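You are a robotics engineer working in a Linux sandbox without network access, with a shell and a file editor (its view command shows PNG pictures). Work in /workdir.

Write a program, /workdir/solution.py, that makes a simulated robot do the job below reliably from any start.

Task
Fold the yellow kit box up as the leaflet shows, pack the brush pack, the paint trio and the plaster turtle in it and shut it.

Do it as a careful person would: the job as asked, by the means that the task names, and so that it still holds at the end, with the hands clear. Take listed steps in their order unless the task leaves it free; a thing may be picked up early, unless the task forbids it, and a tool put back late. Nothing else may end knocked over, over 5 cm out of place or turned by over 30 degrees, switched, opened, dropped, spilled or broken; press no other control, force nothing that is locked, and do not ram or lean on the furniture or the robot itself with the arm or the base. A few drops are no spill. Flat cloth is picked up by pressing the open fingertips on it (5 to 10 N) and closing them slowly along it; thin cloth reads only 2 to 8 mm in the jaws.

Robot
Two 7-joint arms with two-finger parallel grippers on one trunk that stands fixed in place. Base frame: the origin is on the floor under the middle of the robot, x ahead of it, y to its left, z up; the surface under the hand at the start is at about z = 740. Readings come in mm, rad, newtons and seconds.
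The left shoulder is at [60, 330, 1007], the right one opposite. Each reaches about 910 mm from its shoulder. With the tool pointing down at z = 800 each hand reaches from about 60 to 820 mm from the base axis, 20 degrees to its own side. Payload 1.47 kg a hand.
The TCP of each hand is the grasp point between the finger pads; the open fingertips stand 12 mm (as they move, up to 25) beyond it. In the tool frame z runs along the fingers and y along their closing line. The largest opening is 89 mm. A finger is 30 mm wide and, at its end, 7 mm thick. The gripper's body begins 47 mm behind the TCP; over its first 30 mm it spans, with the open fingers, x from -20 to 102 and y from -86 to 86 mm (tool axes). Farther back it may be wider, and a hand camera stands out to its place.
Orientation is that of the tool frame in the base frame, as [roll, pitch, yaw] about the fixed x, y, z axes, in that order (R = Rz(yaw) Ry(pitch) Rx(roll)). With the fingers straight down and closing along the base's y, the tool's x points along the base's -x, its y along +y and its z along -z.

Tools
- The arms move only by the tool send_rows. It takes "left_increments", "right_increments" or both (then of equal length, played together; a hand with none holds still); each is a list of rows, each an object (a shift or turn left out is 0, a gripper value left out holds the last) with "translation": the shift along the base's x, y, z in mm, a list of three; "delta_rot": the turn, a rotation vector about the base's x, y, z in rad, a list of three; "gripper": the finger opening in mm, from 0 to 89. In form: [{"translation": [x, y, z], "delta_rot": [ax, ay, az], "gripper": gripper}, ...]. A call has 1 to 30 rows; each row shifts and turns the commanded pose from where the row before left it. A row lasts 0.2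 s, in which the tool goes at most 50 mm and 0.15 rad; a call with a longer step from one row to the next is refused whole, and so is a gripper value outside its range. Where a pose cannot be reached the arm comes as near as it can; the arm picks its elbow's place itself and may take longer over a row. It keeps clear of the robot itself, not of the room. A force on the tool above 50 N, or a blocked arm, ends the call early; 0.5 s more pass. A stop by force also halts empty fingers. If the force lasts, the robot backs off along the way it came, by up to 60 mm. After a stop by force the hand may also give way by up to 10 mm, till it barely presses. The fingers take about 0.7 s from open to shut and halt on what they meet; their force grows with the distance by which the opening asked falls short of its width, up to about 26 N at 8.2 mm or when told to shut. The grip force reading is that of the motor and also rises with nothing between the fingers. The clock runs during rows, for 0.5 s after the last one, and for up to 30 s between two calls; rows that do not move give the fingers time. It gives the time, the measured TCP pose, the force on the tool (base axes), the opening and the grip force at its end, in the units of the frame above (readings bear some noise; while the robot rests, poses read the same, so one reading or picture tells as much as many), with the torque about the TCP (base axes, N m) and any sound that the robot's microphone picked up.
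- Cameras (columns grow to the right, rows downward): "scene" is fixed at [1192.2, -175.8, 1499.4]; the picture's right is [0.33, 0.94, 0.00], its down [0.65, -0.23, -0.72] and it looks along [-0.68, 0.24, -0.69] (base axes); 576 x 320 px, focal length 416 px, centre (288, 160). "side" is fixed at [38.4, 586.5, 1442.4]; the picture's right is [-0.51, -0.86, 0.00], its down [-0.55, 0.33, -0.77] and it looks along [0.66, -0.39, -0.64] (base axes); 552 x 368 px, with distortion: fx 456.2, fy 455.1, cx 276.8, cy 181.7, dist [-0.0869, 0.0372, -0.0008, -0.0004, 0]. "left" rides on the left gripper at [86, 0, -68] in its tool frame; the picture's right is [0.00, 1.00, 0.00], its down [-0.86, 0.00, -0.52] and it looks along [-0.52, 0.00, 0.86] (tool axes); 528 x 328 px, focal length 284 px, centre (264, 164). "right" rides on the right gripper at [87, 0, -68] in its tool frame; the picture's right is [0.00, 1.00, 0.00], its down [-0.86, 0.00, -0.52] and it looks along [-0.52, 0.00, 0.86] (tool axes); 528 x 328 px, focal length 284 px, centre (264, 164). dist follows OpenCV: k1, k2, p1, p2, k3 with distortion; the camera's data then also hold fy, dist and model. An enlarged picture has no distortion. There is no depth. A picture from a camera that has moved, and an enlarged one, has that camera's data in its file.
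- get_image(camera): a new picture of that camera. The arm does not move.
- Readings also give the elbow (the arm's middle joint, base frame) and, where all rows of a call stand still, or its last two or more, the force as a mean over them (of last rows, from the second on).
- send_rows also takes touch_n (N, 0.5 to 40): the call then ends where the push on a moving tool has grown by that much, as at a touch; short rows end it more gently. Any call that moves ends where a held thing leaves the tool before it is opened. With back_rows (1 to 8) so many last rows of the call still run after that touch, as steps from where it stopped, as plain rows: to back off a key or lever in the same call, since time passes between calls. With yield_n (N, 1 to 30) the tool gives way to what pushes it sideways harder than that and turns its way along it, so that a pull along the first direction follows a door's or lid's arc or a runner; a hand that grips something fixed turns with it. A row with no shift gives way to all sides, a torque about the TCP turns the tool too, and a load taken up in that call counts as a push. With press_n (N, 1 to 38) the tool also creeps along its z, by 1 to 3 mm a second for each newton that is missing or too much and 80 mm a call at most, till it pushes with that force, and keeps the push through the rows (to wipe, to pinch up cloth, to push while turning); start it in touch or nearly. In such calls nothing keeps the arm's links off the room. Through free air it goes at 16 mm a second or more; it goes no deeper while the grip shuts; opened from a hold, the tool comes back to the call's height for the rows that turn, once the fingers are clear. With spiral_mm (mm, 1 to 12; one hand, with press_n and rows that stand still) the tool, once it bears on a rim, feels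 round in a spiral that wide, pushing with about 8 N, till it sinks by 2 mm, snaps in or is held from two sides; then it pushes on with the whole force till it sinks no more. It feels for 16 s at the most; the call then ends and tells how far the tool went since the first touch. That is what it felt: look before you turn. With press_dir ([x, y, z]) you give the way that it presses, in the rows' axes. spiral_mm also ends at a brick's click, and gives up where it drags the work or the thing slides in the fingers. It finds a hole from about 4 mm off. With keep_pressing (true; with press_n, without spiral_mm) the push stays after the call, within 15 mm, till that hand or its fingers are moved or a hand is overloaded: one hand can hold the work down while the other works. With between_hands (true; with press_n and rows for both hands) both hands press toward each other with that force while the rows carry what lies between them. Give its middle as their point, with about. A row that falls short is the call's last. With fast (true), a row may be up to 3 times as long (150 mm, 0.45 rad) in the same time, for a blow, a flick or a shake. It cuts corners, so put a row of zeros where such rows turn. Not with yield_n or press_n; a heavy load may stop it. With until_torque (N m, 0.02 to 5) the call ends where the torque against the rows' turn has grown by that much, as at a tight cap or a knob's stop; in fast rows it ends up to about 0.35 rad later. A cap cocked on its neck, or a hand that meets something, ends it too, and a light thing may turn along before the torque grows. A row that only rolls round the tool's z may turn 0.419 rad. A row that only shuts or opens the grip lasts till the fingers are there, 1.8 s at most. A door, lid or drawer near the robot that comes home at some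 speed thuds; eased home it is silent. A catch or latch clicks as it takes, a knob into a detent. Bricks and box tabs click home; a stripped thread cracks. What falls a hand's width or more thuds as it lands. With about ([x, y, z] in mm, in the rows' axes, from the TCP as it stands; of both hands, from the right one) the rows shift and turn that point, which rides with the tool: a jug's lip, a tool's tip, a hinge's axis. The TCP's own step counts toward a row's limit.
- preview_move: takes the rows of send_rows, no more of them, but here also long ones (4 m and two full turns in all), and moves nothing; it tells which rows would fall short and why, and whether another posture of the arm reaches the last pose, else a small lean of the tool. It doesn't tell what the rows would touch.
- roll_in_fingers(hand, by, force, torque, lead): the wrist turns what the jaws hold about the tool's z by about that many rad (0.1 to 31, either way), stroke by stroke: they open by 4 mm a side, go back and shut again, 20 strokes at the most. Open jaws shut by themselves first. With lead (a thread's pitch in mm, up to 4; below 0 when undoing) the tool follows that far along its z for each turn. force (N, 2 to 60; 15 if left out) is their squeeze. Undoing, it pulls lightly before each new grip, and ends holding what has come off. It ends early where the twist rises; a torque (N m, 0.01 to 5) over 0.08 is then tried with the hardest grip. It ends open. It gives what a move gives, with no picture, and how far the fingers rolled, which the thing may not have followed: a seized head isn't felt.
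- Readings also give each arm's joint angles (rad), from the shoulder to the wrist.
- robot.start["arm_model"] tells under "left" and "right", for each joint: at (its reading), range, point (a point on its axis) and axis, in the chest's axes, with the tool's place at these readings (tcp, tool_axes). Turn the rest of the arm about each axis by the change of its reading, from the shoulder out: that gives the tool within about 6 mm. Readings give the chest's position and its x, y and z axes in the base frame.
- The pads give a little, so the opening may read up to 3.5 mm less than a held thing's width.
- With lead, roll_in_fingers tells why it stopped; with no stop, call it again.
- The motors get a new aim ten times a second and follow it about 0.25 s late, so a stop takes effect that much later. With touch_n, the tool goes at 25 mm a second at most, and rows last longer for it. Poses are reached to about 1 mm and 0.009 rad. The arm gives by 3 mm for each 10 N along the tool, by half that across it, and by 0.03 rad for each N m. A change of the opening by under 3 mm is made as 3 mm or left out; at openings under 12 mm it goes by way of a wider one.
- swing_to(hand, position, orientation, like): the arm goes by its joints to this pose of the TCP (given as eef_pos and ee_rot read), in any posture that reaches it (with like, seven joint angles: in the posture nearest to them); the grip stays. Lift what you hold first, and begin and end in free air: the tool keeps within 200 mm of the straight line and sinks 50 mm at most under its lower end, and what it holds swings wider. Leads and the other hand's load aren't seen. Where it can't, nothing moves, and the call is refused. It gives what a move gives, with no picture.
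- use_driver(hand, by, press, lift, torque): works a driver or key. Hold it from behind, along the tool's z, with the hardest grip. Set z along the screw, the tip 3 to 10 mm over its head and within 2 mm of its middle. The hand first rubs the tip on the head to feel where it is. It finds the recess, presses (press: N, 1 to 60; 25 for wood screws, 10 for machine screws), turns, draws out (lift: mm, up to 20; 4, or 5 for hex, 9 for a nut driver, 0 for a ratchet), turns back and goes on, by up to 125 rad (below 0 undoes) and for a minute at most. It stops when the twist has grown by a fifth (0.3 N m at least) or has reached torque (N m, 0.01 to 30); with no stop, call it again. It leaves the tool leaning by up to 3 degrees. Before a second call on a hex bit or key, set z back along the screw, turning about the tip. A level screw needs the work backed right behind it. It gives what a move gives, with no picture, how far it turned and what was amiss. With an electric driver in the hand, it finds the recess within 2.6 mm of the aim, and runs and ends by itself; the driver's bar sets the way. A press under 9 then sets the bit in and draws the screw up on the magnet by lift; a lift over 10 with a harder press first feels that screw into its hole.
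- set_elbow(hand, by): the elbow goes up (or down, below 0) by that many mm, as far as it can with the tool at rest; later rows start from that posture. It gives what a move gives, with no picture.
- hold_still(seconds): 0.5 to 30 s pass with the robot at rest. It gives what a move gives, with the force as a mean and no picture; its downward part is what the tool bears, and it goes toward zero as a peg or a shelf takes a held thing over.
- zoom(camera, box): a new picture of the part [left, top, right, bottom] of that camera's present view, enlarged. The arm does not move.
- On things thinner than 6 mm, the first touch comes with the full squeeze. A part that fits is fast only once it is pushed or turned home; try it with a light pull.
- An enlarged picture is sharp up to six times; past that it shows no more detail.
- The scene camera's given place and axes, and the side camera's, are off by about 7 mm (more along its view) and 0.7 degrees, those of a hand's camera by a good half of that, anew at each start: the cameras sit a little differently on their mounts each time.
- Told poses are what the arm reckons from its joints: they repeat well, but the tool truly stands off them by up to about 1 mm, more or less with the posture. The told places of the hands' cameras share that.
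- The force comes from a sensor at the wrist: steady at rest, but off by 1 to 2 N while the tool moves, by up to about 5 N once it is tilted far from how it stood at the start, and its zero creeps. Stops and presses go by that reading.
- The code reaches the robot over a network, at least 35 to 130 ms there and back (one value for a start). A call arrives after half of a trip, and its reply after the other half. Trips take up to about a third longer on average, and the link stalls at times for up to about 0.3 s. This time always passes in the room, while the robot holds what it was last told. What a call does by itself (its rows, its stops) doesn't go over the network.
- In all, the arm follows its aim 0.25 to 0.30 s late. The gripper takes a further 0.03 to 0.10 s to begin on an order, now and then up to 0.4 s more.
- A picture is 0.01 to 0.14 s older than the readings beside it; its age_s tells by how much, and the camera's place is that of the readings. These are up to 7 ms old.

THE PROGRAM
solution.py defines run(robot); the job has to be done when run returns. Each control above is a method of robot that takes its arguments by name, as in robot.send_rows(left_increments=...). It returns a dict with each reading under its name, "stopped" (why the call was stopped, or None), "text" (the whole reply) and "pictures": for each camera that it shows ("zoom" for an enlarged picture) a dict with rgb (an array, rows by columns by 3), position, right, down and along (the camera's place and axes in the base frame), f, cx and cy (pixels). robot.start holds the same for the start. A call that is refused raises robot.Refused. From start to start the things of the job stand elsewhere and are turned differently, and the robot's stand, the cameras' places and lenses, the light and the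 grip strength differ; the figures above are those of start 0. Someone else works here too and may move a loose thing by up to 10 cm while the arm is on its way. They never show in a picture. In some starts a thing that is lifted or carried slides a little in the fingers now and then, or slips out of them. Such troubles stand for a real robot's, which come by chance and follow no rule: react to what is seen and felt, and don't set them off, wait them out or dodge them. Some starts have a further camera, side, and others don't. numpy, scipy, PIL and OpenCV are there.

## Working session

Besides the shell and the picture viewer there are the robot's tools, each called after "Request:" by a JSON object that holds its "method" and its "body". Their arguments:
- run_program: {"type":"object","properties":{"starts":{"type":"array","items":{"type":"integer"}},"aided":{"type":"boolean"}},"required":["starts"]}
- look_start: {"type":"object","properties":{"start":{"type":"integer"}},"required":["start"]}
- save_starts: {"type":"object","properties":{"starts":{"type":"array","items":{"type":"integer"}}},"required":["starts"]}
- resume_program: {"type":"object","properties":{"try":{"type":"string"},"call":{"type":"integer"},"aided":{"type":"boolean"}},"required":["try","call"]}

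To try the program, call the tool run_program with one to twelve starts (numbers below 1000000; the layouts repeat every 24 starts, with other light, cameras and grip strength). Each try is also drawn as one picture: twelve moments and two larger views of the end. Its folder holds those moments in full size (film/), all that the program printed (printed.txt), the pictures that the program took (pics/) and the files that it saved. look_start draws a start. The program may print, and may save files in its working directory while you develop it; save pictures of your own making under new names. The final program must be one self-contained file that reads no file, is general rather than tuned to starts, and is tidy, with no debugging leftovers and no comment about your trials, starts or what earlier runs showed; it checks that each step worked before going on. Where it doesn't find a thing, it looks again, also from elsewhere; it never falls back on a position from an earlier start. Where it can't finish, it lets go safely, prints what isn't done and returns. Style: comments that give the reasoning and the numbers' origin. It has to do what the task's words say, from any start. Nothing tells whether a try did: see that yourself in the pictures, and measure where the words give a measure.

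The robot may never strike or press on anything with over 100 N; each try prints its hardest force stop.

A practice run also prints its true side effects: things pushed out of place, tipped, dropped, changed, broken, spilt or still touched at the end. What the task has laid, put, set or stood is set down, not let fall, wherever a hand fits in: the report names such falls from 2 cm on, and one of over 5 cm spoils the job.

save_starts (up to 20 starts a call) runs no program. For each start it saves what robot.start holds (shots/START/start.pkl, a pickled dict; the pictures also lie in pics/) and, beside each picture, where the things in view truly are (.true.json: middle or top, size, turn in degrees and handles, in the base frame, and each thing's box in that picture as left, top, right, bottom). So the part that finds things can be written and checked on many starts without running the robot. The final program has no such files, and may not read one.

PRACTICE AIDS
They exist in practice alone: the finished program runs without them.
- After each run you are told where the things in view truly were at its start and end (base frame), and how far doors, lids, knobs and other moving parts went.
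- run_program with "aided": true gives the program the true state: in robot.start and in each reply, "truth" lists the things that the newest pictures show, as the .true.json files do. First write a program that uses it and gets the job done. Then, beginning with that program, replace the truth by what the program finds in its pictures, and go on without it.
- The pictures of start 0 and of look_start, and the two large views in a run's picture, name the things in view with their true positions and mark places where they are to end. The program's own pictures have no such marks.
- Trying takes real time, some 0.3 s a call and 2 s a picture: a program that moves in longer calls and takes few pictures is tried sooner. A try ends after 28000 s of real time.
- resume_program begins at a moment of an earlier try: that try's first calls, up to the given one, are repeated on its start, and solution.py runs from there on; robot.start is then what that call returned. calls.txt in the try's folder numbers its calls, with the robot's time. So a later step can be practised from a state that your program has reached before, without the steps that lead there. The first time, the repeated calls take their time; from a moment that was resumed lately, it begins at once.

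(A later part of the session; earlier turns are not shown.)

Request:
{"method": "run_program", "body": {"starts": [76,112,80,83], "aided": true}}

```text
start 76: the program ran to its end; ended at 732 s after 378 calls; force stops 0; side effects: none; picture: runs/066_start76/film.png
truly, at the start (base frame, mm): yellow kit box middle [510.0, -16.0, 741.0], turned -129.0 degrees; brush pack middle [445.0, -342.0, 748.0], turned 70.0 degrees; yellow kit box inside top [513.0, -18.0, 742.0], turned -129.0 degrees; paint trio middle [587.0, -387.0, 749.0], turned 108.0 degrees; plaster turtle middle [535.0, 275.0, 749.0], turned 120.0 degrees; yellow kit box front wall middle [448.0, 34.0, 741.0], turned to 0.0 degrees (shut 90.0, open 0.0); yellow kit box left front ear middle [518.0, 120.0, 741.0], turned to -0.0 degrees (shut 90.0, open 0.0); yellow kit box left outer wall middle [584.0, 77.0, 741.0], turned to -0.0 degrees (shut 90.0, open 0.0); yellow kit box right front ear middle [379.0, -53.0, 741.0], turned to -0.0 degrees (shut 90.0, open 0.0); yellow kit box left wall top middle [603.0, 101.0, 741.0], turned to 0.0 degrees (shut 90.0, open 0.0); yellow kit box left inner wall middle [622.0, 124.0, 741.0], turned to 0.0 degrees (shut 90.0, open 0.0); yellow kit box back wall middle [572.0, -66.0, 741.0], turned to -0.0 degrees (shut 90.0, open 0.0); yellow kit box right outer wall middle [435.0, -109.0, 741.0], turned to -0.0 degrees (shut 90.0, open 0.0); yellow kit box left back ear middle [640.0, 22.0, 741.0], turned to 0.0 degrees (shut 90.0, open 0.0); yellow kit box right wall top middle [416.0, -132.0, 741.0], turned to 0.0 degrees (shut 90.0, open 0.0); yellow kit box right inner wall middle [397.0, -155.0, 741.0], turned to 0.0 degrees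 (shut 90.0, open 0.0)
truly, at the end (base frame, mm): yellow kit box middle [489.0, -1.0, 741.0], turned 90.0 degrees; brush pack middle [514.0, 16.0, 750.0], turned 90.0 degrees; yellow kit box inside top [485.0, -1.0, 742.0], turned 90.0 degrees; paint trio middle [481.0, -59.0, 751.0], turned 174.0 degrees; plaster turtle middle [467.0, 15.0, 751.0], turned -180.0 degrees; yellow kit box left wall top middle [490.0, -89.0, 797.0], turned to 95.3 degrees (shut 90.0, open 0.0); yellow kit box right wall top middle [489.0, 88.0, 797.0], turned to 95.4 degrees (shut 90.0, open 0.0); yellow kit box left back ear middle [461.0, -89.0, 767.0], turned to 89.5 degrees (shut 90.0, open 0.0); yellow kit box left outer wall middle [490.0, -92.0, 769.0], turned to 89.6 degrees (shut 90.0, open 0.0); yellow kit box right outer wall middle [489.0, 90.0, 769.0], turned to 89.6 degrees (shut 90.0, open 0.0); yellow kit box right back ear middle [460.0, 88.0, 767.0], turned to 89.5 degrees (shut 90.0, open 0.0); yellow kit box left lid wing middle [491.0, -83.0, 774.0], turned to 89.7 degrees (shut 90.0, open 0.0); yellow kit box left inner wall middle [490.0, -87.0, 769.0], turned to 84.4 degrees (shut 90.0, open 0.0); yellow kit box right lid wing middle [490.0, 82.0, 774.0], turned to 89.2 degrees (shut 90.0, open 0.0); yellow kit box right inner wall middle [489.0, 86.0, 769.0], turned to 84.8 degrees (shut 90.0, open 0.0); yellow kit box left front ear middle [520.0, -89.0, 768.0], turned to 89.5 degrees (shut 90.0, open 0.0)
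truly, parts that move: yellow kit box front wall turns from 90 (shut) to 0 (open) degrees: 0 at the start, 0 to 153.2 on the way, 89.1 at the end; yellow kit box left front ear turns from 90 (shut) to 0 (open) degrees: -0 at the start, -27.5 to 161.1 on the way, 89.5 at the end; yellow kit box left outer wall turns from 90 (shut) to 0 (open) degrees: -0 at the start, -0.1 to 90.5 on the way, 89.6 at the end; yellow kit box right front ear turns from 90 (shut) to 0 (open) degrees: -0 at the start, -27.5 to 160.4 on the way, 89.5 at the end; yellow kit box left wall top turns from 90 (shut) to 0 (open) degrees: 0 at the start, -1.1 to 100.2 on the way, 95.3 at the end; yellow kit box left inner wall turns from 90 (shut) to 0 (open) degrees: 0 at the start, 0 to 103.1 on the way, 84.4 at the end; yellow kit box back wall turns from 90 (shut) to 0 (open) degrees: -0 at the start, -0.1 to 156.4 on the way, 91.4 at the end; yellow kit box right outer wall turns from 90 (shut) to 0 (open) degrees: -0 at the start, -0.6 to 90.5 on the way, 89.6 at the end
DONE t 732.3

start 112: the program ran to its end; ended at 725 s after 395 calls; force stops 0; side effects: none; picture: runs/066_start112/film.png
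truly, at the start (base frame, mm): yellow kit box middle [406.0, -30.0, 741.0], turned -116.0 degrees; brush pack middle [619.0, -242.0, 748.0], turned 68.0 degrees; yellow kit box inside top [410.0, -32.0, 742.0], turned -116.0 degrees; paint trio middle [474.0, -299.0, 749.0], turned -92.0 degrees; plaster turtle middle [383.0, 315.0, 749.0], turned -20.0 degrees; yellow kit box left inner wall middle [486.0, 130.0, 741.0], turned to 0.0 degrees (shut 90.0, open 0.0); yellow kit box left wall top middle [473.0, 104.0, 741.0], turned to 0.0 degrees (shut 90.0, open 0.0); yellow kit box left front ear middle [386.0, 104.0, 741.0], turned to -0.0 degrees (shut 90.0, open 0.0); yellow kit box left outer wall middle [459.0, 77.0, 741.0], turned to -0.0 degrees (shut 90.0, open 0.0); yellow kit box left back ear middle [526.0, 35.0, 741.0], turned to 0.0 degrees (shut 90.0, open 0.0); yellow kit box right back ear middle [427.0, -164.0, 741.0], turned to 0.0 degrees (shut 90.0, open 0.0); yellow kit box front wall middle [335.0, 5.0, 741.0], turned to 0.0 degrees (shut 90.0, open 0.0); yellow kit box right inner wall middle [327.0, -190.0, 741.0], turned to 0.0 degrees (shut 90.0, open 0.0); yellow kit box right wall top middle [340.0, -164.0, 741.0], turned to 0.0 degrees (shut 90.0, open 0.0); yellow kit box right outer wall middle [353.0, -137.0, 741.0], turned to -0.0 degrees (shut 90.0, open 0.0); yellow kit box right lid wing middle [504.0, -194.0, 741.0], turned to 0.0 degrees (shut 90.0, open 0.0)
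truly, at the end (base frame, mm): yellow kit box middle [441.0, 2.0, 741.0], turned 90.0 degrees; brush pack middle [464.0, 18.0, 750.0], turned 90.0 degrees; yellow kit box inside top [437.0, 2.0, 742.0], turned 90.0 degrees; paint trio middle [431.0, -52.0, 751.0], turned -6.0 degrees; plaster turtle middle [420.0, 17.0, 751.0], turned 179.0 degrees; yellow kit box right wall top middle [440.0, 90.0, 797.0], turned to 94.7 degrees (shut 90.0, open 0.0); yellow kit box left wall top middle [442.0, -87.0, 797.0], turned to 95.1 degrees (shut 90.0, open 0.0); yellow kit box right outer wall middle [440.0, 93.0, 769.0], turned to 89.6 degrees (shut 90.0, open 0.0); yellow kit box left outer wall middle [442.0, -89.0, 769.0], turned to 89.6 degrees (shut 90.0, open 0.0); yellow kit box right lid wing middle [441.0, 85.0, 774.0], turned to 88.0 degrees (shut 90.0, open 0.0); yellow kit box right inner wall middle [440.0, 88.0, 769.0], turned to 85.4 degrees (shut 90.0, open 0.0); yellow kit box right back ear middle [411.0, 90.0, 767.0], turned to 89.5 degrees (shut 90.0, open 0.0); yellow kit box right front ear middle [470.0, 91.0, 768.0], turned to 89.5 degrees (shut 90.0, open 0.0); yellow kit box left back ear middle [413.0, -87.0, 767.0], turned to 89.5 degrees (shut 90.0, open 0.0); yellow kit box left inner wall middle [441.0, -84.0, 769.0], turned to 84.6 degrees (shut 90.0, open 0.0); yellow kit box left lid wing middle [442.0, -81.0, 774.0], turned to 90.2 degrees (shut 90.0, open 0.0)
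truly, parts that move: yellow kit box left inner wall turns from 90 (shut) to 0 (open) degrees: 0 at the start, 0 to 99.8 on the way, 84.6 at the end; yellow kit box left wall top turns from 90 (shut) to 0 (open) degrees: 0 at the start, -4.8 to 102.1 on the way, 95.1 at the end; yellow kit box left front ear turns from 90 (shut) to 0 (open) degrees: -0 at the start, -27.7 to 161.1 on the way, 89.5 at the end; yellow kit box left outer wall turns from 90 (shut) to 0 (open) degrees: -0 at the start, -0.1 to 90.5 on the way, 89.6 at the end; yellow kit box left back ear turns from 90 (shut) to 0 (open) degrees: 0 at the start, -47.5 to 159.8 on the way, 89.5 at the end; yellow kit box right back ear turns from 90 (shut) to 0 (open) degrees: 0 at the start, -47.5 to 156.1 on the way, 89.5 at the end; yellow kit box front wall turns from 90 (shut) to 0 (open) degrees: 0 at the start, -0.2 to 153.3 on the way, 89.1 at the end; yellow kit box right inner wall turns from 90 (shut) to 0 (open) degrees: 0 at the start, 0 to 105.4 on the way, 85.4 at the end
DONE t 725.3

start 80: the program ran to its end; ended at 649 s after 351 calls; force stops 0; side effects: none; picture: runs/066_start80/film.png
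truly, at the start (base frame, mm): yellow kit box middle [482.0, -216.0, 741.0], turned -39.0 degrees; brush pack middle [735.0, -396.0, 748.0], turned 93.0 degrees; yellow kit box inside top [485.0, -213.0, 742.0], turned -39.0 degrees; paint trio middle [643.0, -424.0, 749.0], turned 53.0 degrees; plaster turtle middle [583.0, 197.0, 749.0], turned -38.0 degrees; yellow kit box left lid wing middle [504.0, -27.0, 741.0], turned to 0.0 degrees (shut 90.0, open 0.0); yellow kit box left back ear middle [446.0, -86.0, 741.0], turned to 0.0 degrees (shut 90.0, open 0.0); yellow kit box lid middle [583.0, -93.0, 741.0], turned to -0.0 degrees (shut 90.0, open 0.0); yellow kit box left inner wall middle [343.0, -103.0, 741.0], turned to -0.0 degrees (shut 90.0, open 0.0); yellow kit box left wall top middle [367.0, -122.0, 741.0], turned to -0.0 degrees (shut 90.0, open 0.0); yellow kit box tuck flap middle [631.0, -35.0, 741.0], turned to -0.0 degrees (shut 90.0, open 0.0); yellow kit box left outer wall middle [390.0, -141.0, 741.0], turned to -0.0 degrees (shut 90.0, open 0.0); yellow kit box back wall middle [533.0, -154.0, 741.0], turned to -0.0 degrees (shut 90.0, open 0.0); yellow kit box right front ear middle [519.0, -347.0, 741.0], turned to -0.0 degrees (shut 90.0, open 0.0); yellow kit box front wall middle [432.0, -278.0, 741.0], turned to 0.0 degrees (shut 90.0, open 0.0); yellow kit box left front ear middle [347.0, -207.0, 741.0], turned to -0.0 degrees (shut 90.0, open 0.0)
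truly, at the end (base frame, mm): yellow kit box middle [488.0, 136.0, 741.0], turned 90.0 degrees; brush pack middle [512.0, 151.0, 750.0], turned 89.0 degrees; yellow kit box inside top [484.0, 136.0, 742.0], turned 90.0 degrees; paint trio middle [478.0, 81.0, 751.0], turned -6.0 degrees; plaster turtle middle [559.0, 329.0, 749.0], turned -100.0 degrees; yellow kit box right lid wing middle [437.0, 239.0, 849.0], turned to 0.6 degrees (shut 90.0, open 0.0); yellow kit box tuck flap middle [438.0, 136.0, 924.0], turned to 3.6 degrees (shut 90.0, open 0.0); yellow kit box right wall top middle [488.0, 224.0, 797.0], turned to 90.2 degrees (shut 90.0, open 0.0); yellow kit box right back ear middle [459.0, 224.0, 767.0], turned to 89.5 degrees (shut 90.0, open 0.0); yellow kit box right outer wall middle [488.0, 227.0, 769.0], turned to 89.6 degrees (shut 90.0, open 0.0); yellow kit box right inner wall middle [488.0, 222.0, 770.0], turned to 90.2 degrees (shut 90.0, open 0.0); yellow kit box lid middle [436.0, 136.0, 848.0], turned to -0.2 degrees (shut 90.0, open 0.0); yellow kit box right front ear middle [518.0, 224.0, 768.0], turned to 89.5 degrees (shut 90.0, open 0.0); yellow kit box back wall middle [436.0, 136.0, 769.0], turned to 90.2 degrees (shut 90.0, open 0.0); yellow kit box front wall middle [540.0, 136.0, 769.0], turned to 89.3 degrees (shut 90.0, open 0.0); yellow kit box left lid wing middle [436.0, 33.0, 849.0], turned to -0.7 degrees (shut 90.0, open 0.0)
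truly, parts that move: yellow kit box left lid wing turns from 90 (shut) to 0 (open) degrees: 0 at the start, -5.3 to 0.3 on the way, -0.7 at the end; yellow kit box left back ear turns from 90 (shut) to 0 (open) degrees: 0 at the start, -40.8 to 159.5 on the way, 89.5 at the end; yellow kit box lid turns from 90 (shut) to 0 (open) degrees: -0 at the start, -0.2 to 9 on the way, -0.2 at the end; yellow kit box left inner wall turns from 90 (shut) to 0 (open) degrees: -0 at the start, -0 to 104.3 on the way, 83.6 at the end; yellow kit box left wall top turns from 90 (shut) to 0 (open) degrees: -0 at the start, -4.2 to 100.1 on the way, 95.7 at the end; yellow kit box tuck flap turns from 90 (shut) to 0 (open) degrees: -0 at the start, -27.5 to 77.6 on the way, 3.6 at the end; yellow kit box left outer wall turns from 90 (shut) to 0 (open) degrees: -0 at the start, -0.1 to 90.5 on the way, 89.5 at the end; yellow kit box back wall turns from 90 (shut) to 0 (open) degrees: -0 at the start, -0.1 to 156 on the way, 90.2 at the end
While packing the three things: a move was cut short (right hand out of reach, approached as far as the arm can: row 15 (row 15: the arm is stretched; short by 12.0 mm and 0.035 rad)).
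While packing the three things: a move was cut short (right hand out of reach, approached as far as the arm can: row 15 (row 15: the arm is stretched; short by 10.0 mm and 0.035 rad)).
While packing the three things: a move was cut short (right hand out of reach, approached as far as the arm can: row 15 (row 15: the arm is stretched; short by 12.0 mm and 0.035 rad)).
ERR 8 packing the three things [] Trouble('gave up')

start 83: the program ran to its end; ended at 688 s after 374 calls; force stops 0; side effects: none; picture: runs/066_start83/film.png
truly, at the start (base frame, mm): yellow kit box middle [604.0, 106.0, 741.0], turned 117.0 degrees; brush pack middle [688.0, -213.0, 748.0], turned -84.0 degrees; yellow kit box inside top [600.0, 104.0, 742.0], turned 117.0 degrees; paint trio middle [551.0, -262.0, 749.0], turned 94.0 degrees; plaster turtle middle [438.0, 342.0, 749.0], turned 35.0 degrees; yellow kit box right inner wall middle [523.0, 266.0, 741.0], turned to 0.0 degrees (shut 90.0, open 0.0); yellow kit box right wall top middle [537.0, 239.0, 741.0], turned to 0.0 degrees (shut 90.0, open 0.0); yellow kit box right back ear middle [484.0, 170.0, 741.0], turned to 0.0 degrees (shut 90.0, open 0.0); yellow kit box right outer wall middle [550.0, 212.0, 741.0], turned to -0.0 degrees (shut 90.0, open 0.0); yellow kit box right lid wing middle [414.0, 126.0, 741.0], turned to 0.0 degrees (shut 90.0, open 0.0); yellow kit box right front ear middle [624.0, 240.0, 741.0], turned to -0.0 degrees (shut 90.0, open 0.0); yellow kit box back wall middle [532.0, 70.0, 741.0], turned to -0.0 degrees (shut 90.0, open 0.0); yellow kit box lid middle [462.0, 35.0, 741.0], turned to -0.0 degrees (shut 90.0, open 0.0); yellow kit box front wall middle [675.0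, 142.0, 741.0], turned to 0.0 degrees (shut 90.0, open 0.0); yellow kit box tuck flap middle [394.0, 0.0, 741.0], turned to -0.0 degrees (shut 90.0, open 0.0); yellow kit box left back ear middle [584.0, -28.0, 741.0], turned to 0.0 degrees (shut 90.0, open 0.0)
truly, at the end (base frame, mm): yellow kit box middle [487.0, -2.0, 741.0], turned 91.0 degrees; brush pack middle [518.0, 17.0, 750.0], turned -89.0 degrees; yellow kit box inside top [483.0, -2.0, 742.0], turned 91.0 degrees; paint trio middle [479.0, -58.0, 751.0], turned 175.0 degrees; plaster turtle middle [466.0, 13.0, 751.0], turned 180.0 degrees; yellow kit box left wall top middle [489.0, -91.0, 797.0], turned to 95.4 degrees (shut 90.0, open 0.0); yellow kit box right wall top middle [485.0, 87.0, 797.0], turned to 91.1 degrees (shut 90.0, open 0.0); yellow kit box left back ear middle [460.0, -91.0, 767.0], turned to 89.5 degrees (shut 90.0, open 0.0); yellow kit box left outer wall middle [489.0, -93.0, 769.0], turned to 89.6 degrees (shut 90.0, open 0.0); yellow kit box right outer wall middle [485.0, 89.0, 769.0], turned to 89.6 degrees (shut 90.0, open 0.0); yellow kit box right back ear middle [457.0, 86.0, 767.0], turned to 89.5 degrees (shut 90.0, open 0.0); yellow kit box left inner wall middle [489.0, -88.0, 769.0], turned to 84.3 degrees (shut 90.0, open 0.0); yellow kit box left lid wing middle [489.0, -84.0, 774.0], turned to 91.0 degrees (shut 90.0, open 0.0); yellow kit box right inner wall middle [485.0, 85.0, 769.0], turned to 89.1 degrees (shut 90.0, open 0.0); yellow kit box right lid wing middle [486.0, 81.0, 774.0], turned to 90.3 degrees (shut 90.0, open 0.0); yellow kit box left front ear middle [519.0, -90.0, 768.0], turned to 89.5 degrees (shut 90.0, open 0.0)
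truly, parts that move: yellow kit box right inner wall turns from 90 (shut) to 0 (open) degrees: 0 at the start, 0 to 102.1 on the way, 89.1 at the end; yellow kit box right wall top turns from 90 (shut) to 0 (open) degrees: 0 at the start, -4.8 to 101.4 on the way, 91.1 at the end; yellow kit box right back ear turns from 90 (shut) to 0 (open) degrees: 0 at the start, -42.1 to 157.1 on the way, 89.5 at the end; yellow kit box right outer wall turns from 90 (shut) to 0 (open) degrees: -0 at the start, -0.7 to 90.5 on the way, 89.6 at the end; yellow kit box right lid wing turns from 90 (shut) to 0 (open) degrees: 0 at the start, -0.6 to 159.4 on the way, 90.3 at the end; yellow kit box right front ear turns from 90 (shut) to 0 (open) degrees: -0 at the start, -28.7 to 161.7 on the way, 89.5 at the end; yellow kit box back wall turns from 90 (shut) to 0 (open) degrees: -0 at the start, -0.1 to 156.3 on the way, 91.4 at the end; yellow kit box lid turns from 90 (shut) to 0 (open) degrees: -0 at the start, -3 to 91.1 on the way, 91 at the end
DONE t 688.3
```

```bash
cd /workdir && sed -n '/== 8/,$p' runs/066_start80/notes.txt | cut -c1-230
```

```text
== 8 packing the three things (call 255)
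258 t461 seen [503.4   3.4   1.3] ERR[ 0.4 -0.6  0.3] moved[-3.3  1.8 -0. ] front=89 back=91 tuck=2 lid=1 merit=[274, 274, 274] | front=89 back=91 tuck=4 box=503,4,0,1,0
261 t468 spot brush pack 0.92[ 735. -397.]93 true [735.0, -396.0, 748.0] 93.0 0 | tuck=4 box=503,4,0,1,0
263 t469 spot brush pack 0.91[ 734.7 -397.4]93 true [735.0, -396.0, 748.0] 93.0 0 |  box=503,4,0,1,0
265 t474 gripped 21.4 23.4 [-0.4 -0.1 -0.2] | tuck=4 box=503,4,0,1,0
266 t475 carried 21.4 [-0.3 -0.1 -0.6] 34.1 | tuck=4 box=503,4,0,1,0
   STOP 267 stopped in row 18 (right hand): the held thing left the tool; the commanded pose is now the measured one
267 t479 carried 12.5 [-0.4  0.   0.3] 82.1 | front=89 back=91 tuck=4 box=503,4,0,1,0
270 t486 seen [503.5   3.9   1.4] ERR[ 0.5 -0.1  0.4] moved[0.1 0.6 0.1] front=89 back=91 tuck=2 lid=1 merit=[235, 235, 236] | front=89 back=91 tuck=4 box=503,4,0,1,0
270 t486 spot brush pack 0.63[ 528.6 -114. ]100 true [537.0, -121.0, 781.0] 92.0 37 | front=89 back=91 tuck=4 box=503,4,0,1,0
270 t486 packed brush pack [  22.3 -118.5] 98.6 False true [537.0, -121.0, 781.0] 92.0 37 | front=89 back=91 tuck=4 box=503,4,0,1,0
273 t492 seen [504.    4.1   1.3] ERR[1.  0.1 0.3] moved[ 0.5  0.2 -0.1] front=91 back=91 tuck=2 lid=0 merit=[131, 131, 131] | front=89 back=91 tuck=4 box=503,4,0,1,0
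274 t498 wall gripped [-0.4  0.   0.7] 6.6 | front=89 back=91 tuck=4 box=503,3,0,1,0
279 t510 seen [485.3 134.1   0.2] ERR[ 0.3 -0.9  0.2] moved[ 0.3 -1.3  0.2] front=89 back=91 tuck=3 lid=1 merit=[255, 255, 256] | front=89 back=90 tuck=4 box=485,135,0,0,0
282 t515 spot brush pack 0.95[ 534.8 -116.5]93 true [535.0, -116.0, 748.0] 93.0 0 | front=89 tuck=4 box=485,135,0,0,0
284 t517 spot brush pack 0.91[ 534.6 -116.8]93 true [535.0, -116.0, 748.0] 93.0 0 | front=89 back=90 tuck=4 box=485,135,0,0,0
286 t521 gripped 21.4 23.6 [-0.2  0.   0.2] | front=89 back=90 tuck=4 box=485,135,0,0,0
287 t522 carried 21.4 [-0.3 -0.1 -0.3] 33.4 | front=89 back=90 tuck=4 box=485,135,0,0,0
288 t525 carried 21.4 [-0.2  0.1 -0.1] 81.5 | front=89 back=90 tuck=4 box=485,135,0,0,0
289 t529 carried 21.4 [-0.4 -0.4  0.7] 8.4 | front=89 back=90 box=485,135,0,0,0
293 t538 seen [488.  134.5  -0.3] ERR[ 1.  -1.5 -0.3] moved[ 2.7  0.4 -0.4] front=89 back=90 tuck=3 lid=0 merit=[250, 250, 250] | front=89 back=90 tuck=4 box=487,136,0,0,0
293 t538 spot brush pack 0.81[510.5 151. ]89 true [511.0, 151.0, 750.0] 89.0 0 | front=89 back=90 tuck=4 box=487,136,0,0,0
293 t538 packed brush pack [22.4 16.6] 89.3 True true [511.0, 151.0, 750.0] 89.0 0 | front=89 back=90 tuck=4 box=487,136,0,0,0
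296 t545 spot paint trio 0.66[ 643.4 -424. ]233 true [643.0, -424.0, 749.0] 53.0 0 | front=89 back=90 tuck=4 box=487,136,0,0,0
298 t546 spot paint trio 0.67[ 642.7 -424.4]233 true [643.0, -424.0, 749.0] 53.0 0 | front=89 back=90 tuck=4 box=487,136,0,0,0
300 t551 gripped 21.4 23.8 [-0.2 -0.1 -0.1] | front=89 back=90 tuck=4 box=487,136,0,0,0
301 t552 carried 21.4 [-0.4  0.2 -0.4] 35.2 | front=89 back=90 tuck=4 box=487,136,0,0,0
   STOP 302 stopped in row 4 (right hand): the held thing left the tool; the commanded pose is now the measured one
302 t553 carried 12.1 [-0.6  0.4 -0.1] 37.9 | front=89 back=90 tuck=4 box=487,136,0,0,0
305 t560 seen [487.5 134.9  -0.3] ERR[ 0.5 -1.1 -0.3] moved[-0.5  0.4  0. ] front=89 back=90 tuck=2 lid=0 merit=[253, 253, 253] | front=89 back=90 tuck=4 box=487,136,0,0,0
305 t560 spot paint trio  true [635.0, -386.0, 749.0] 42.0 0 | front=89 back=90 tuck=4 box=487,136,0,0,0
305 t560 spot brush pack 0.80[510.  151.9]89 true [511.0, 151.0, 750.0] 89.0 0 | front=89 back=90 tuck=4 box=487,136,0,0,0
305 t560 packed paint trio [ 127.  -480.3] -100.0 False true [635.0, -386.0, 749.0] 42.0 0 | front=89 back=90 tuck=4 box=487,136,0,0,0
308 t566 spot paint trio 0.64[ 634.8 -387. ]221 true [635.0, -386.0, 749.0] 42.0 0 | front=89 back=90 tuck=4 box=487,136,0,0,0
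310 t570 spot paint trio 0.63[ 635.3 -386.8]222 true [635.0, -386.0, 749.0] 42.0 0 | front=89 back=90 tuck=4 box=487,136,0,0,0
312 t571 spot paint trio 0.62[ 635.5 -385.9]222 true [635.0, -386.0, 749.0] 42.0 0 | front=89 back=90 tuck=4 box=487,136,0,0,0
314 t575 gripped 21.4 24.4 [ 0.   0.3 -0.3] | front=89 back=90 tuck=4 box=487,136,0,0,0
315 t576 carried 21.4 [-0.2  0.5 -0.5] 35.9 | front=89 back=90 tuck=4 box=487,136,0,0,0
316 t580 carried 21.4 [-0.1  0.2 -0.2] 82.6 | front=89 back=90 tuck=4 box=487,136,0,0,0
317 t584 carried 21.4 [0.1 0.4 0.7] 10.8 | front=89 back=90 box=488,136,0,0,0
321 t590 seen [488.3 135.3  -0.1] ERR[ 0.3 -0.7 -0.1] moved[0.8 0.4 0.2] front=89 back=90 tuck=3 lid=0 merit=[243, 243, 243] | front=89 back=90 tuck=4 box=488,136,0,0,0
321 t590 spot paint trio 0.46[476.6  81.9]173 true [478.0, 81.0, 751.0] -6.0 0 | front=89 back=90 tuck=4 box=488,136,0,0,0
321 t590 packed paint trio [-11.7 -53.4] 173.1 True true [478.0, 81.0, 751.0] -6.0 0 | front=89 back=90 tuck=4 box=488,136,0,0,0
324 t595 seen [489.  133.7  -0. ] ERR[ 1.  -2.3 -0. ] moved[ 0.6 -1.6  0.1] front=91 back=90 tuck=4 lid=-1 merit=[161, 161, 161] | back=90 tuck=4 box=488,136,0,0,0
325 t600 TROUBLE Trouble('a move was cut short (right hand out of reach, approached as far as the arm can: row 15 (row 15: the arm is stretched; short by 12.0 mm and 0.035 rad))') ['pack:1453', 'hold_wall:752', 'move:203', 'both:2
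334 t614 seen [489.1 133.7  -0.1] ERR[ 1.1 -2.3 -0.1] moved[ 0.2  0.  -0. ] front=91 back=90 tuck=4 lid=-0 merit=[150, 150, 150] | back=90 tuck=4 box=488,136,0,0,0
335 t618 TROUBLE Trouble('a move was cut short (right hand out of reach, approached as far as the arm can: row 15 (row 15: the arm is stretched; short by 10.0 mm and 0.035 rad))') ['pack:1453', 'hold_wall:752', 'move:203', 'both:2
344 t634 seen [489.  134.1  -0. ] ERR[ 1.  -1.9 -0. ] moved[-0.1  0.4  0. ] front=91 back=90 tuck=3 lid=-1 merit=[155, 155, 155] | back=90 tuck=4 box=488,136,0,0,0
345 t639 TROUBLE Trouble('a move was cut short (right hand out of reach, approached as far as the arm can: row 15 (row 15: the arm is stretched; short by 12.0 mm and 0.035 rad))') ['pack:1453', 'hold_wall:752', 'move:203', 'both:2
ERR 8 packing the three things [] Trouble('gave up')
```

```bash
cd /workdir && grep -n "TROUBLE\|STOP" runs/066_*/notes.txt | cut -c1-250; sed -n '/== 8/,/== 9/p' runs/066_start83/notes.txt | cut -c1-200
```

```text
runs/066_start76/notes.txt:92:   STOP 256 stopped in row 4 (right hand): the held thing left the tool; the commanded pose is now the measured one
runs/066_start80/notes.txt:69:   STOP 202 stopped in row 1 (left hand): the held thing left the tool; the commanded pose is now the measured one
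runs/066_start80/notes.txt:86:   STOP 243 stopped in row 7 (right hand): the held thing left the tool; the commanded pose is now the measured one
runs/066_start80/notes.txt:99:   STOP 267 stopped in row 18 (right hand): the held thing left the tool; the commanded pose is now the measured one
runs/066_start80/notes.txt:120:   STOP 302 stopped in row 4 (right hand): the held thing left the tool; the commanded pose is now the measured one
runs/066_start80/notes.txt:137:325 t600 TROUBLE Trouble('a move was cut short (right hand out of reach, approached as far as the arm can: row 15 (row 15: the arm is stretched; short by 12.0 mm and 0.035 rad))') ['pack:1453', 'hold_wall:752', 'move:20
runs/066_start80/notes.txt:139:335 t618 TROUBLE Trouble('a move was cut short (right hand out of reach, approached as far as the arm can: row 15 (row 15: the arm is stretched; short by 10.0 mm and 0.035 rad))') ['pack:1453', 'hold_wall:752', 'move:20
runs/066_start80/notes.txt:141:345 t639 TROUBLE Trouble('a move was cut short (right hand out of reach, approached as far as the arm can: row 15 (row 15: the arm is stretched; short by 12.0 mm and 0.035 rad))') ['pack:1453', 'hold_wall:752', 'move:20
runs/066_start83/notes.txt:101:   STOP 263 stopped in row 5 (right hand): the held thing left the tool; the commanded pose is now the measured one
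== 8 packing the three things (call 250)
253 t448 seen [502.6   0.5   1. ] ERR[ 1.6 -1.5 -0. ] moved[-3.2  0.8  0.3] front=89 back=91 tuck=3 lid=0 merit=[235, 235, 235] | front=90 back=91 tuck=4 box=501,2,0,1,0
256 t453 spot brush pack 0.96[ 558.7 -413.7]0 true [558.0, -411.0, 748.0] 0.0 0 |  box=501,2,0,1,0
258 t454 spot brush pack 0.94[ 559.2 -413.6]0 true [558.0, -411.0, 748.0] 0.0 0 |  box=501,2,0,1,0
260 t458 gripped 21.6 25.5 [-0.7 -0.6 -0.5] |  box=501,2,0,1,0
261 t460 carried 21.6 [-0.6 -1.  -0.3] 32.7 |  box=501,2,0,1,0
262 t465 carried 21.6 [-0.6 -0.6 -0.4] 82.0 | front=90 back=91 tuck=4 box=501,2,0,1,0
   STOP 263 stopped in row 5 (right hand): the held thing left the tool; the commanded pose is now the measured one
263 t466 carried 11.5 [-0.4 -0.4 -0.2] 59.1 | front=90 back=91 box=501,2,0,1,0
266 t472 seen [502.5   0.2   1. ] ERR[ 1.5 -1.8 -0. ] moved[-0.1 -0.3  0. ] front=90 back=91 tuck=3 lid=0 merit=[218, 218, 219] | front=90 back=91 tuck=4 box=501,2,0,1,0
266 t472 spot brush pack 0.56[531.5  20.1]91 true [532.0, 20.0, 750.0] -89.0 0 | front=90 back=91 tuck=4 box=501,2,0,1,0
266 t472 packed brush pack [29.3 19.3] 90.0 True true [532.0, 20.0, 750.0] -89.0 0 | front=90 back=91 tuck=4 box=501,2,0,1,0
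269 t476 spot paint trio 0.69[ 559.8 -332.9]0 true [559.0, -331.0, 749.0] -180.0 0 | front=90 back=91 tuck=4 box=501,2,0,1,0
271 t478 spot paint trio 0.72[ 559.4 -333.1]0 true [559.0, -331.0, 749.0] -180.0 0 | front=90 back=91 box=501,2,0,1,0
273 t482 gripped 21.6 24.3 [-0.3 -0.7 -0.4] | front=90 back=91 box=501,2,0,1,0
274 t482 carried 21.6 [-0.5 -0.5 -0.2] 35.7 | front=90 back=91 box=501,2,0,1,0
275 t486 carried 21.6 [-0.9 -0.6 -0.4] 82.2 | front=90 back=91 tuck=4 box=501,2,0,1,0
276 t490 carried 21.6 [-0.8 -0.5  0.1] 10.6 | front=90 back=91 box=501,2,0,1,0
280 t495 seen [502.7   0.5   0.8] ERR[ 1.7 -1.5 -0.2] moved[ 0.2  0.3 -0.1] front=89 back=91 tuck=3 lid=0 merit=[206, 206, 206] | front=90 back=91 tuck=4 box=501,2,0,1,0
280 t495 spot paint trio 0.33[491.7 -52.2]3 true [493.0, -54.0, 751.0] 176.0 0 | front=90 back=91 tuck=4 box=501,2,0,1,0
280 t495 packed paint trio [-11.8 -52.6] 2.2 True true [493.0, -54.0, 751.0] 176.0 0 | front=90 back=91 tuck=4 box=501,2,0,1,0
283 t502 seen [502.4   1.5   0.8] ERR[ 1.4 -0.5 -0.2] moved[-0.4  0.9 -0. ] front=89 back=91 tuck=3 lid=0 merit=[239, 239, 239] | front=90 back=91 tuck=4 box=501,2,0,1,0
286 t506 spot plaster turtle 0.85[433.5 337.4]35 true [438.0, 342.0, 749.0] 35.0 0 | front=90 back=91 tuck=4 box=501,2,0,1,0
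288 t508 spot plaster turtle 0.75[434.3 337.9]35 true [438.0, 342.0, 749.0] 35.0 0 | front=90 back=91 tuck=4 box=501,2,0,1,0
290 t512 gripped 47.6 25.0 [ 0.   0.3 -0.3] | front=90 back=91 box=501,2,0,1,0
291 t513 carried 47.6 [ 0.1  0.2 -0.9] 30.9 | front=90 back=91 tuck=4 box=501,2,0,1,0
292 t516 carried 47.6 [-0.1  0.2 -0.5] 30.9 | front=90 back=91 box=501,2,0,1,0
293 t518 carried 47.6 [ 0.  -0.1 -0.1] 2.3 | front=90 back=91 box=501,2,0,1,0
297 t527 seen [501.9   1.3   0.8] ERR[ 0.9 -0.7 -0.2] moved[-0.5 -0.2 -0. ] front=89 back=91 tuck=3 lid=0 merit=[228, 228, 228] | front=90 back=91 tuck=4 box=501,2,0,1,0
297 t527 spot plaster turtle  true [556.0, 334.0, 749.0] 100.0 0 | front=90 back=91 tuck=4 box=501,2,0,1,0
297 t527 packed plaster turtle [ 59.6 326.5] 99.0 False true [556.0, 334.0, 749.0] 100.0 0 | front=90 back=91 tuck=4 box=501,2,0,1,0
300 t532 spot plaster turtle 0.89[558.6 325.2]100 true [556.0, 334.0, 749.0] 100.0 0 | front=90 back=91 tuck=4 box=501,2,0,1,0
302 t533 spot plaster turtle 0.83[558.6 325.1]100 true [556.0, 334.0, 749.0] 100.0 0 | front=90 back=91 tuck=4 box=501,2,0,1,0
304 t537 gripped 47.6 25.2 [0.1 0.1 0.1] | front=90 back=91 box=501,2,0,1,0
305 t538 carried 47.6 [ 0.1  0.  -0.6] 31.2 | front=90 back=91 tuck=4 box=501,2,0,1,0
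306 t542 carried 47.6 [ 0.1  0.3 -0.9] 82.4 | front=90 back=91 tuck=4 box=499,2,0,2,0
307 t546 carried 47.6 [0.3 0.8 0.5] 4.8 | front=90 back=91 box=499,2,0,2,0
311 t552 seen [500.6   1.3   1.8] ERR[ 1.6 -0.7 -0.2] moved[-1.3  0.1  1.1] front=89 back=91 tuck=3 lid=0 merit=[233, 233, 233] | front=90 back=91 tuck=4 box=499,2,0,2,0
311 t552 spot plaster turtle 0.90[485.6  15.1]181 true [478.0, 16.0, 751.0] -179.0 0 | front=90 back=91 tuck=4 box=499,2,0,2,0
311 t552 packed plaster turtle [-14.6  14.3] 179.2 True true [478.0, 16.0, 751.0] -179.0 0 | front=90 back=91 tuck=4 box=499,2,0,2,0
== 9 bending the tuck (call 311)
```

View /workdir/runs/066_start83/film.png

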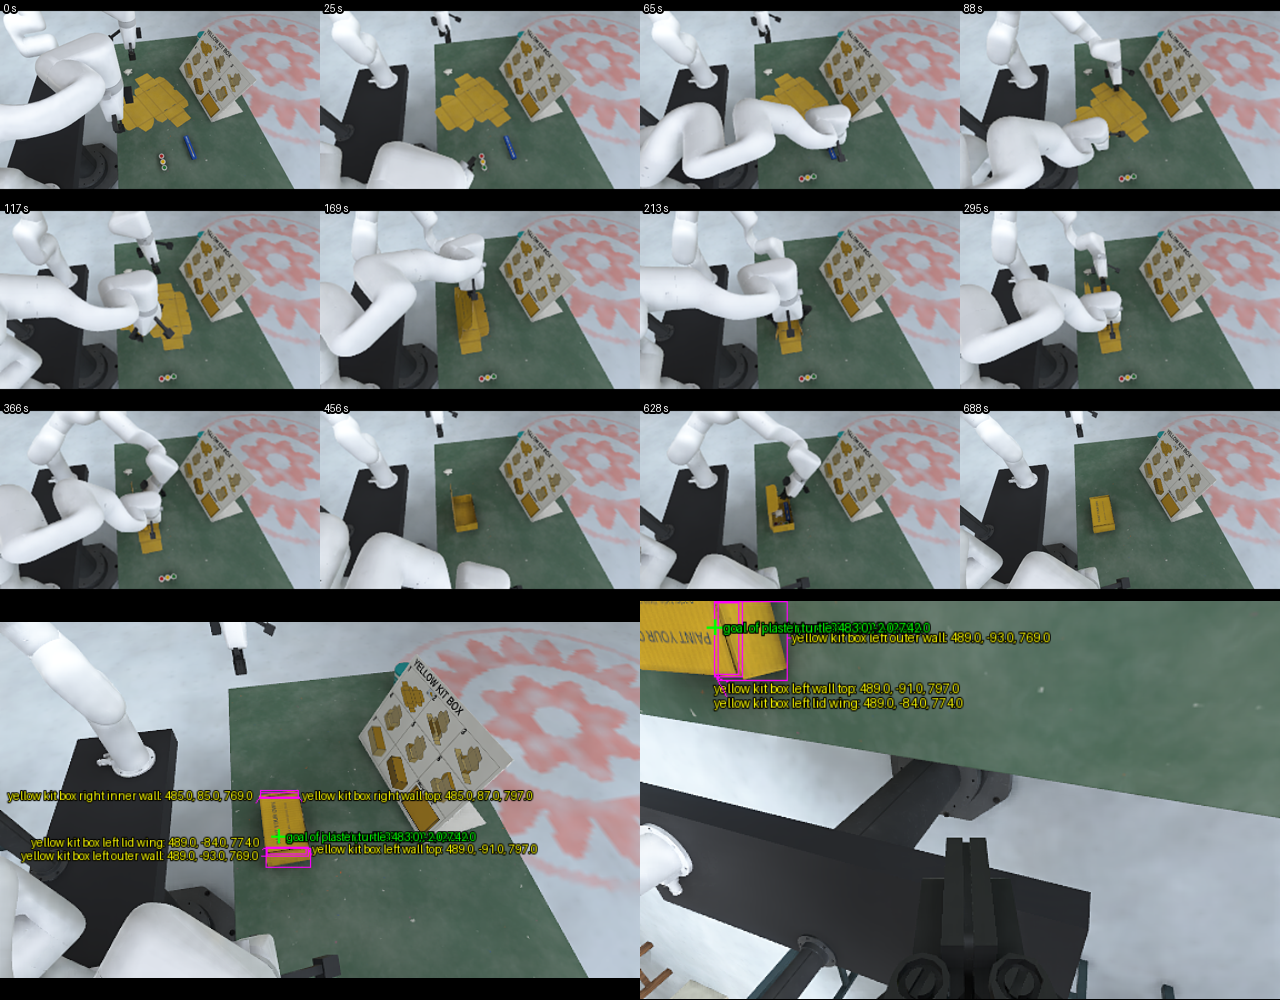

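```bash
cd /workdir && sed -n '/== 9/,$p' runs/066_start76/notes.txt | cut -c1-200
```

```text
== 9 bending the tuck (call 315)
318 t596 seen [508.9   3.    0.8] ERR[ 0.9  0.  -0.2] moved[ 0.2  0.5 -0.3] tuck=3 front=90 back=91 lid=-2 merit=[158, 158, 158] | front=89 back=90 tuck=4 box=508,3,0,1,0
319 t601 wing held [ 1.7 -0.8 -0.4] 1.9 | front=89 back=90 tuck=4 box=509,3,0,1,0
322 t612 tuck bent [ 0.4 -0.4  1.7] | back=90 tuck=135 box=508,3,0,1,0
326 t620 seen [509.8   1.5   1.1] ERR[ 1.8 -1.5  0.1] moved[ 0.9 -1.5  0.3] tuck=77 front=91 back=90 lid=1 merit=[177, 177, 177] | tuck=78 box=508,3,0,1,0
== 10 bending the left wing (call 326)
329 t624 seen [509.7   1.4   1.1] ERR[ 1.7 -1.6  0.1] moved[-0.1 -0.1 -0. ] tuck=76 front=91 back=89 lid=2 merit=[174, 174, 174] | front=89 back=90 tuck=78 box=508,3,0,1,0
330 t630 wall gripped [ 0.5  0.7 -0.5] 6.7 | front=89 back=90 tuck=78 box=508,2,0,1,0
333 t636 seen [485.5   0.3  -1. ] ERR[ 0.5 -0.7 -1. ] moved[ 0.5  0.3 -1. ] tuck=77 front=90 back=89 lid=2 merit=[142, 142, 142] | front=89 back=90 tuck=78 box=485,1,0,0,0
335 t644 swept [2.2 0.6 1.1] | lid=-3 Lw=157 box=484,0,1,0,1
339 t654 seen [483.4   0.2  -0.1] ERR[-0.6  0.2 -0.1] moved[-2.1 -0.1  0.8] Lw=89 tuck=77 front=90 back=90 lid=-1 merit=[164, 175, 166] | front=90 back=90 tuck=78 Lw=89 box=484,0,0,0,0
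== 11 bending the right wing (call 339)
343 t661 seen [483.7   0.2  -0. ] ERR[-0.3  0.2 -0. ] moved[ 0.2 -0.1  0.1] Lw=89 tuck=78 front=89 back=90 lid=-1 merit=[188, 188, 188] | front=90 back=90 tuck=78 Lw=89 box=484,0,0,0,0
344 t667 wall gripped [ 1.1 -1.2  0.3] 6.7 | front=90 back=90 tuck=78 Lw=89 box=485,-1,0,0,0
347 t672 seen [486.7  -3.5   0.6] ERR[ 0.7 -1.5  0.6] moved[ 1.7 -3.5  0.6] Lw=89 tuck=77 front=90 back=88 lid=2 merit=[158, 158, 157] | front=90 back=90 tuck=78 Lw=89 box=486,-2,0,0,0
349 t682 swept [ 1.1 -0.1  0.5] | lid=-4 Lw=89 Rw=156 box=486,-2,0,0,0
353 t690 seen [486.4  -3.7   0.1] ERR[ 0.4 -1.7  0.1] moved[-0.3 -0.2 -0.5] Rw=89 Lw=89 tuck=77 front=90 back=90 lid=-1 merit=[172, 172, 172] | front=90 back=89 tuck=78 Lw=89 Rw=90 box=486,-2,0,0,0
== 12 shutting the lid (call 353)
355 t696 tuck bent [-0.1 -0.9  2.4] | front=90 back=89 tuck=106 Lw=89 Rw=90 box=486,-2,0,0,0
356 t698 vee 0 [0.1 0.6 2.8] | front=90 back=90 tuck=118 Lw=89 Rw=90 box=486,-2,0,0,0
357 t699 vee 11 [-0.7  0.5  1.5] | front=90 back=91 lid=8 tuck=120 Lw=89 Rw=90 box=486,-2,0,0,0
358 t700 vee 22 [-1.   0.6  1. ] | front=90 lid=18 tuck=121 Lw=89 Rw=90 box=487,-3,0,0,0
359 t702 vee 33 [-0.2  1.   3.1] | front=90 lid=29 tuck=122 Lw=89 Rw=90 box=487,-3,0,0,0
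361 t706 vee 40 [0.6 0.  2.7] | front=90 back=91 lid=36 tuck=123 Lw=89 Rw=90 box=487,-2,0,0,0
362 t707 vee 46 [0.7 0.4 2.1] | front=90 back=91 lid=43 tuck=122 Lw=89 Rw=90 box=487,-3,0,0,0
363 t708 vee 52 [1.  0.4 2. ] | front=90 back=91 lid=48 tuck=122 Lw=89 Rw=90 box=487,-3,0,0,0
364 t709 vee 59 [0.5 0.2 1.8] | front=90 back=91 lid=56 tuck=122 Lw=89 Rw=90 box=486,-3,0,0,0
365 t710 vee 65 [1.1 1.  1.3] | front=90 back=91 lid=62 tuck=121 Lw=89 Rw=90 box=486,-2,0,0,0
366 t712 vee 71 [0.6 0.  1.2] | front=90 back=91 lid=68 tuck=121 Lw=89 Rw=90 box=486,-3,0,0,0
368 t716 top 80 [-0.2  0.5  1.5] | front=89 back=91 lid=78 tuck=99 Lw=89 Rw=90 box=488,-1,0,0,0
369 t717 top 85 [0.2 0.4 1.9] | front=89 back=91 lid=84 tuck=96 Lw=89 Rw=90 box=488,-1,0,0,0
370 t718 top 89 [0.5 0.2 2.2] | front=89 back=91 lid=88 tuck=92 Rw=90 box=488,-1,0,0,0
371 t718 top 92 [0.4 0.4 2.8] | front=89 back=91 lid=91 tuck=88 Rw=90 box=488,-1,0,0,0
372 t719 top 95 [-1.2 -1.   7.8] | front=89 back=91 lid=91 tuck=88 Rw=90 box=488,-1,0,0,0
373 t720 top 98 [-4.4 -1.6 12.3] | front=89 back=91 lid=91 tuck=89 Rw=90 box=488,-1,0,0,0
377 t728 seen [489.4  -2.3   0.4] ERR[ 0.4 -1.3  0.4] moved[3.  1.4 0.3] lid=88 Rw=89 Lw=89 tuck=77 front=90 back=92 merit=[295, 295, 295] | front=89 lid=91 tuck=89 Lw=89 Rw=90 box=489,-1,0,0,0
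```

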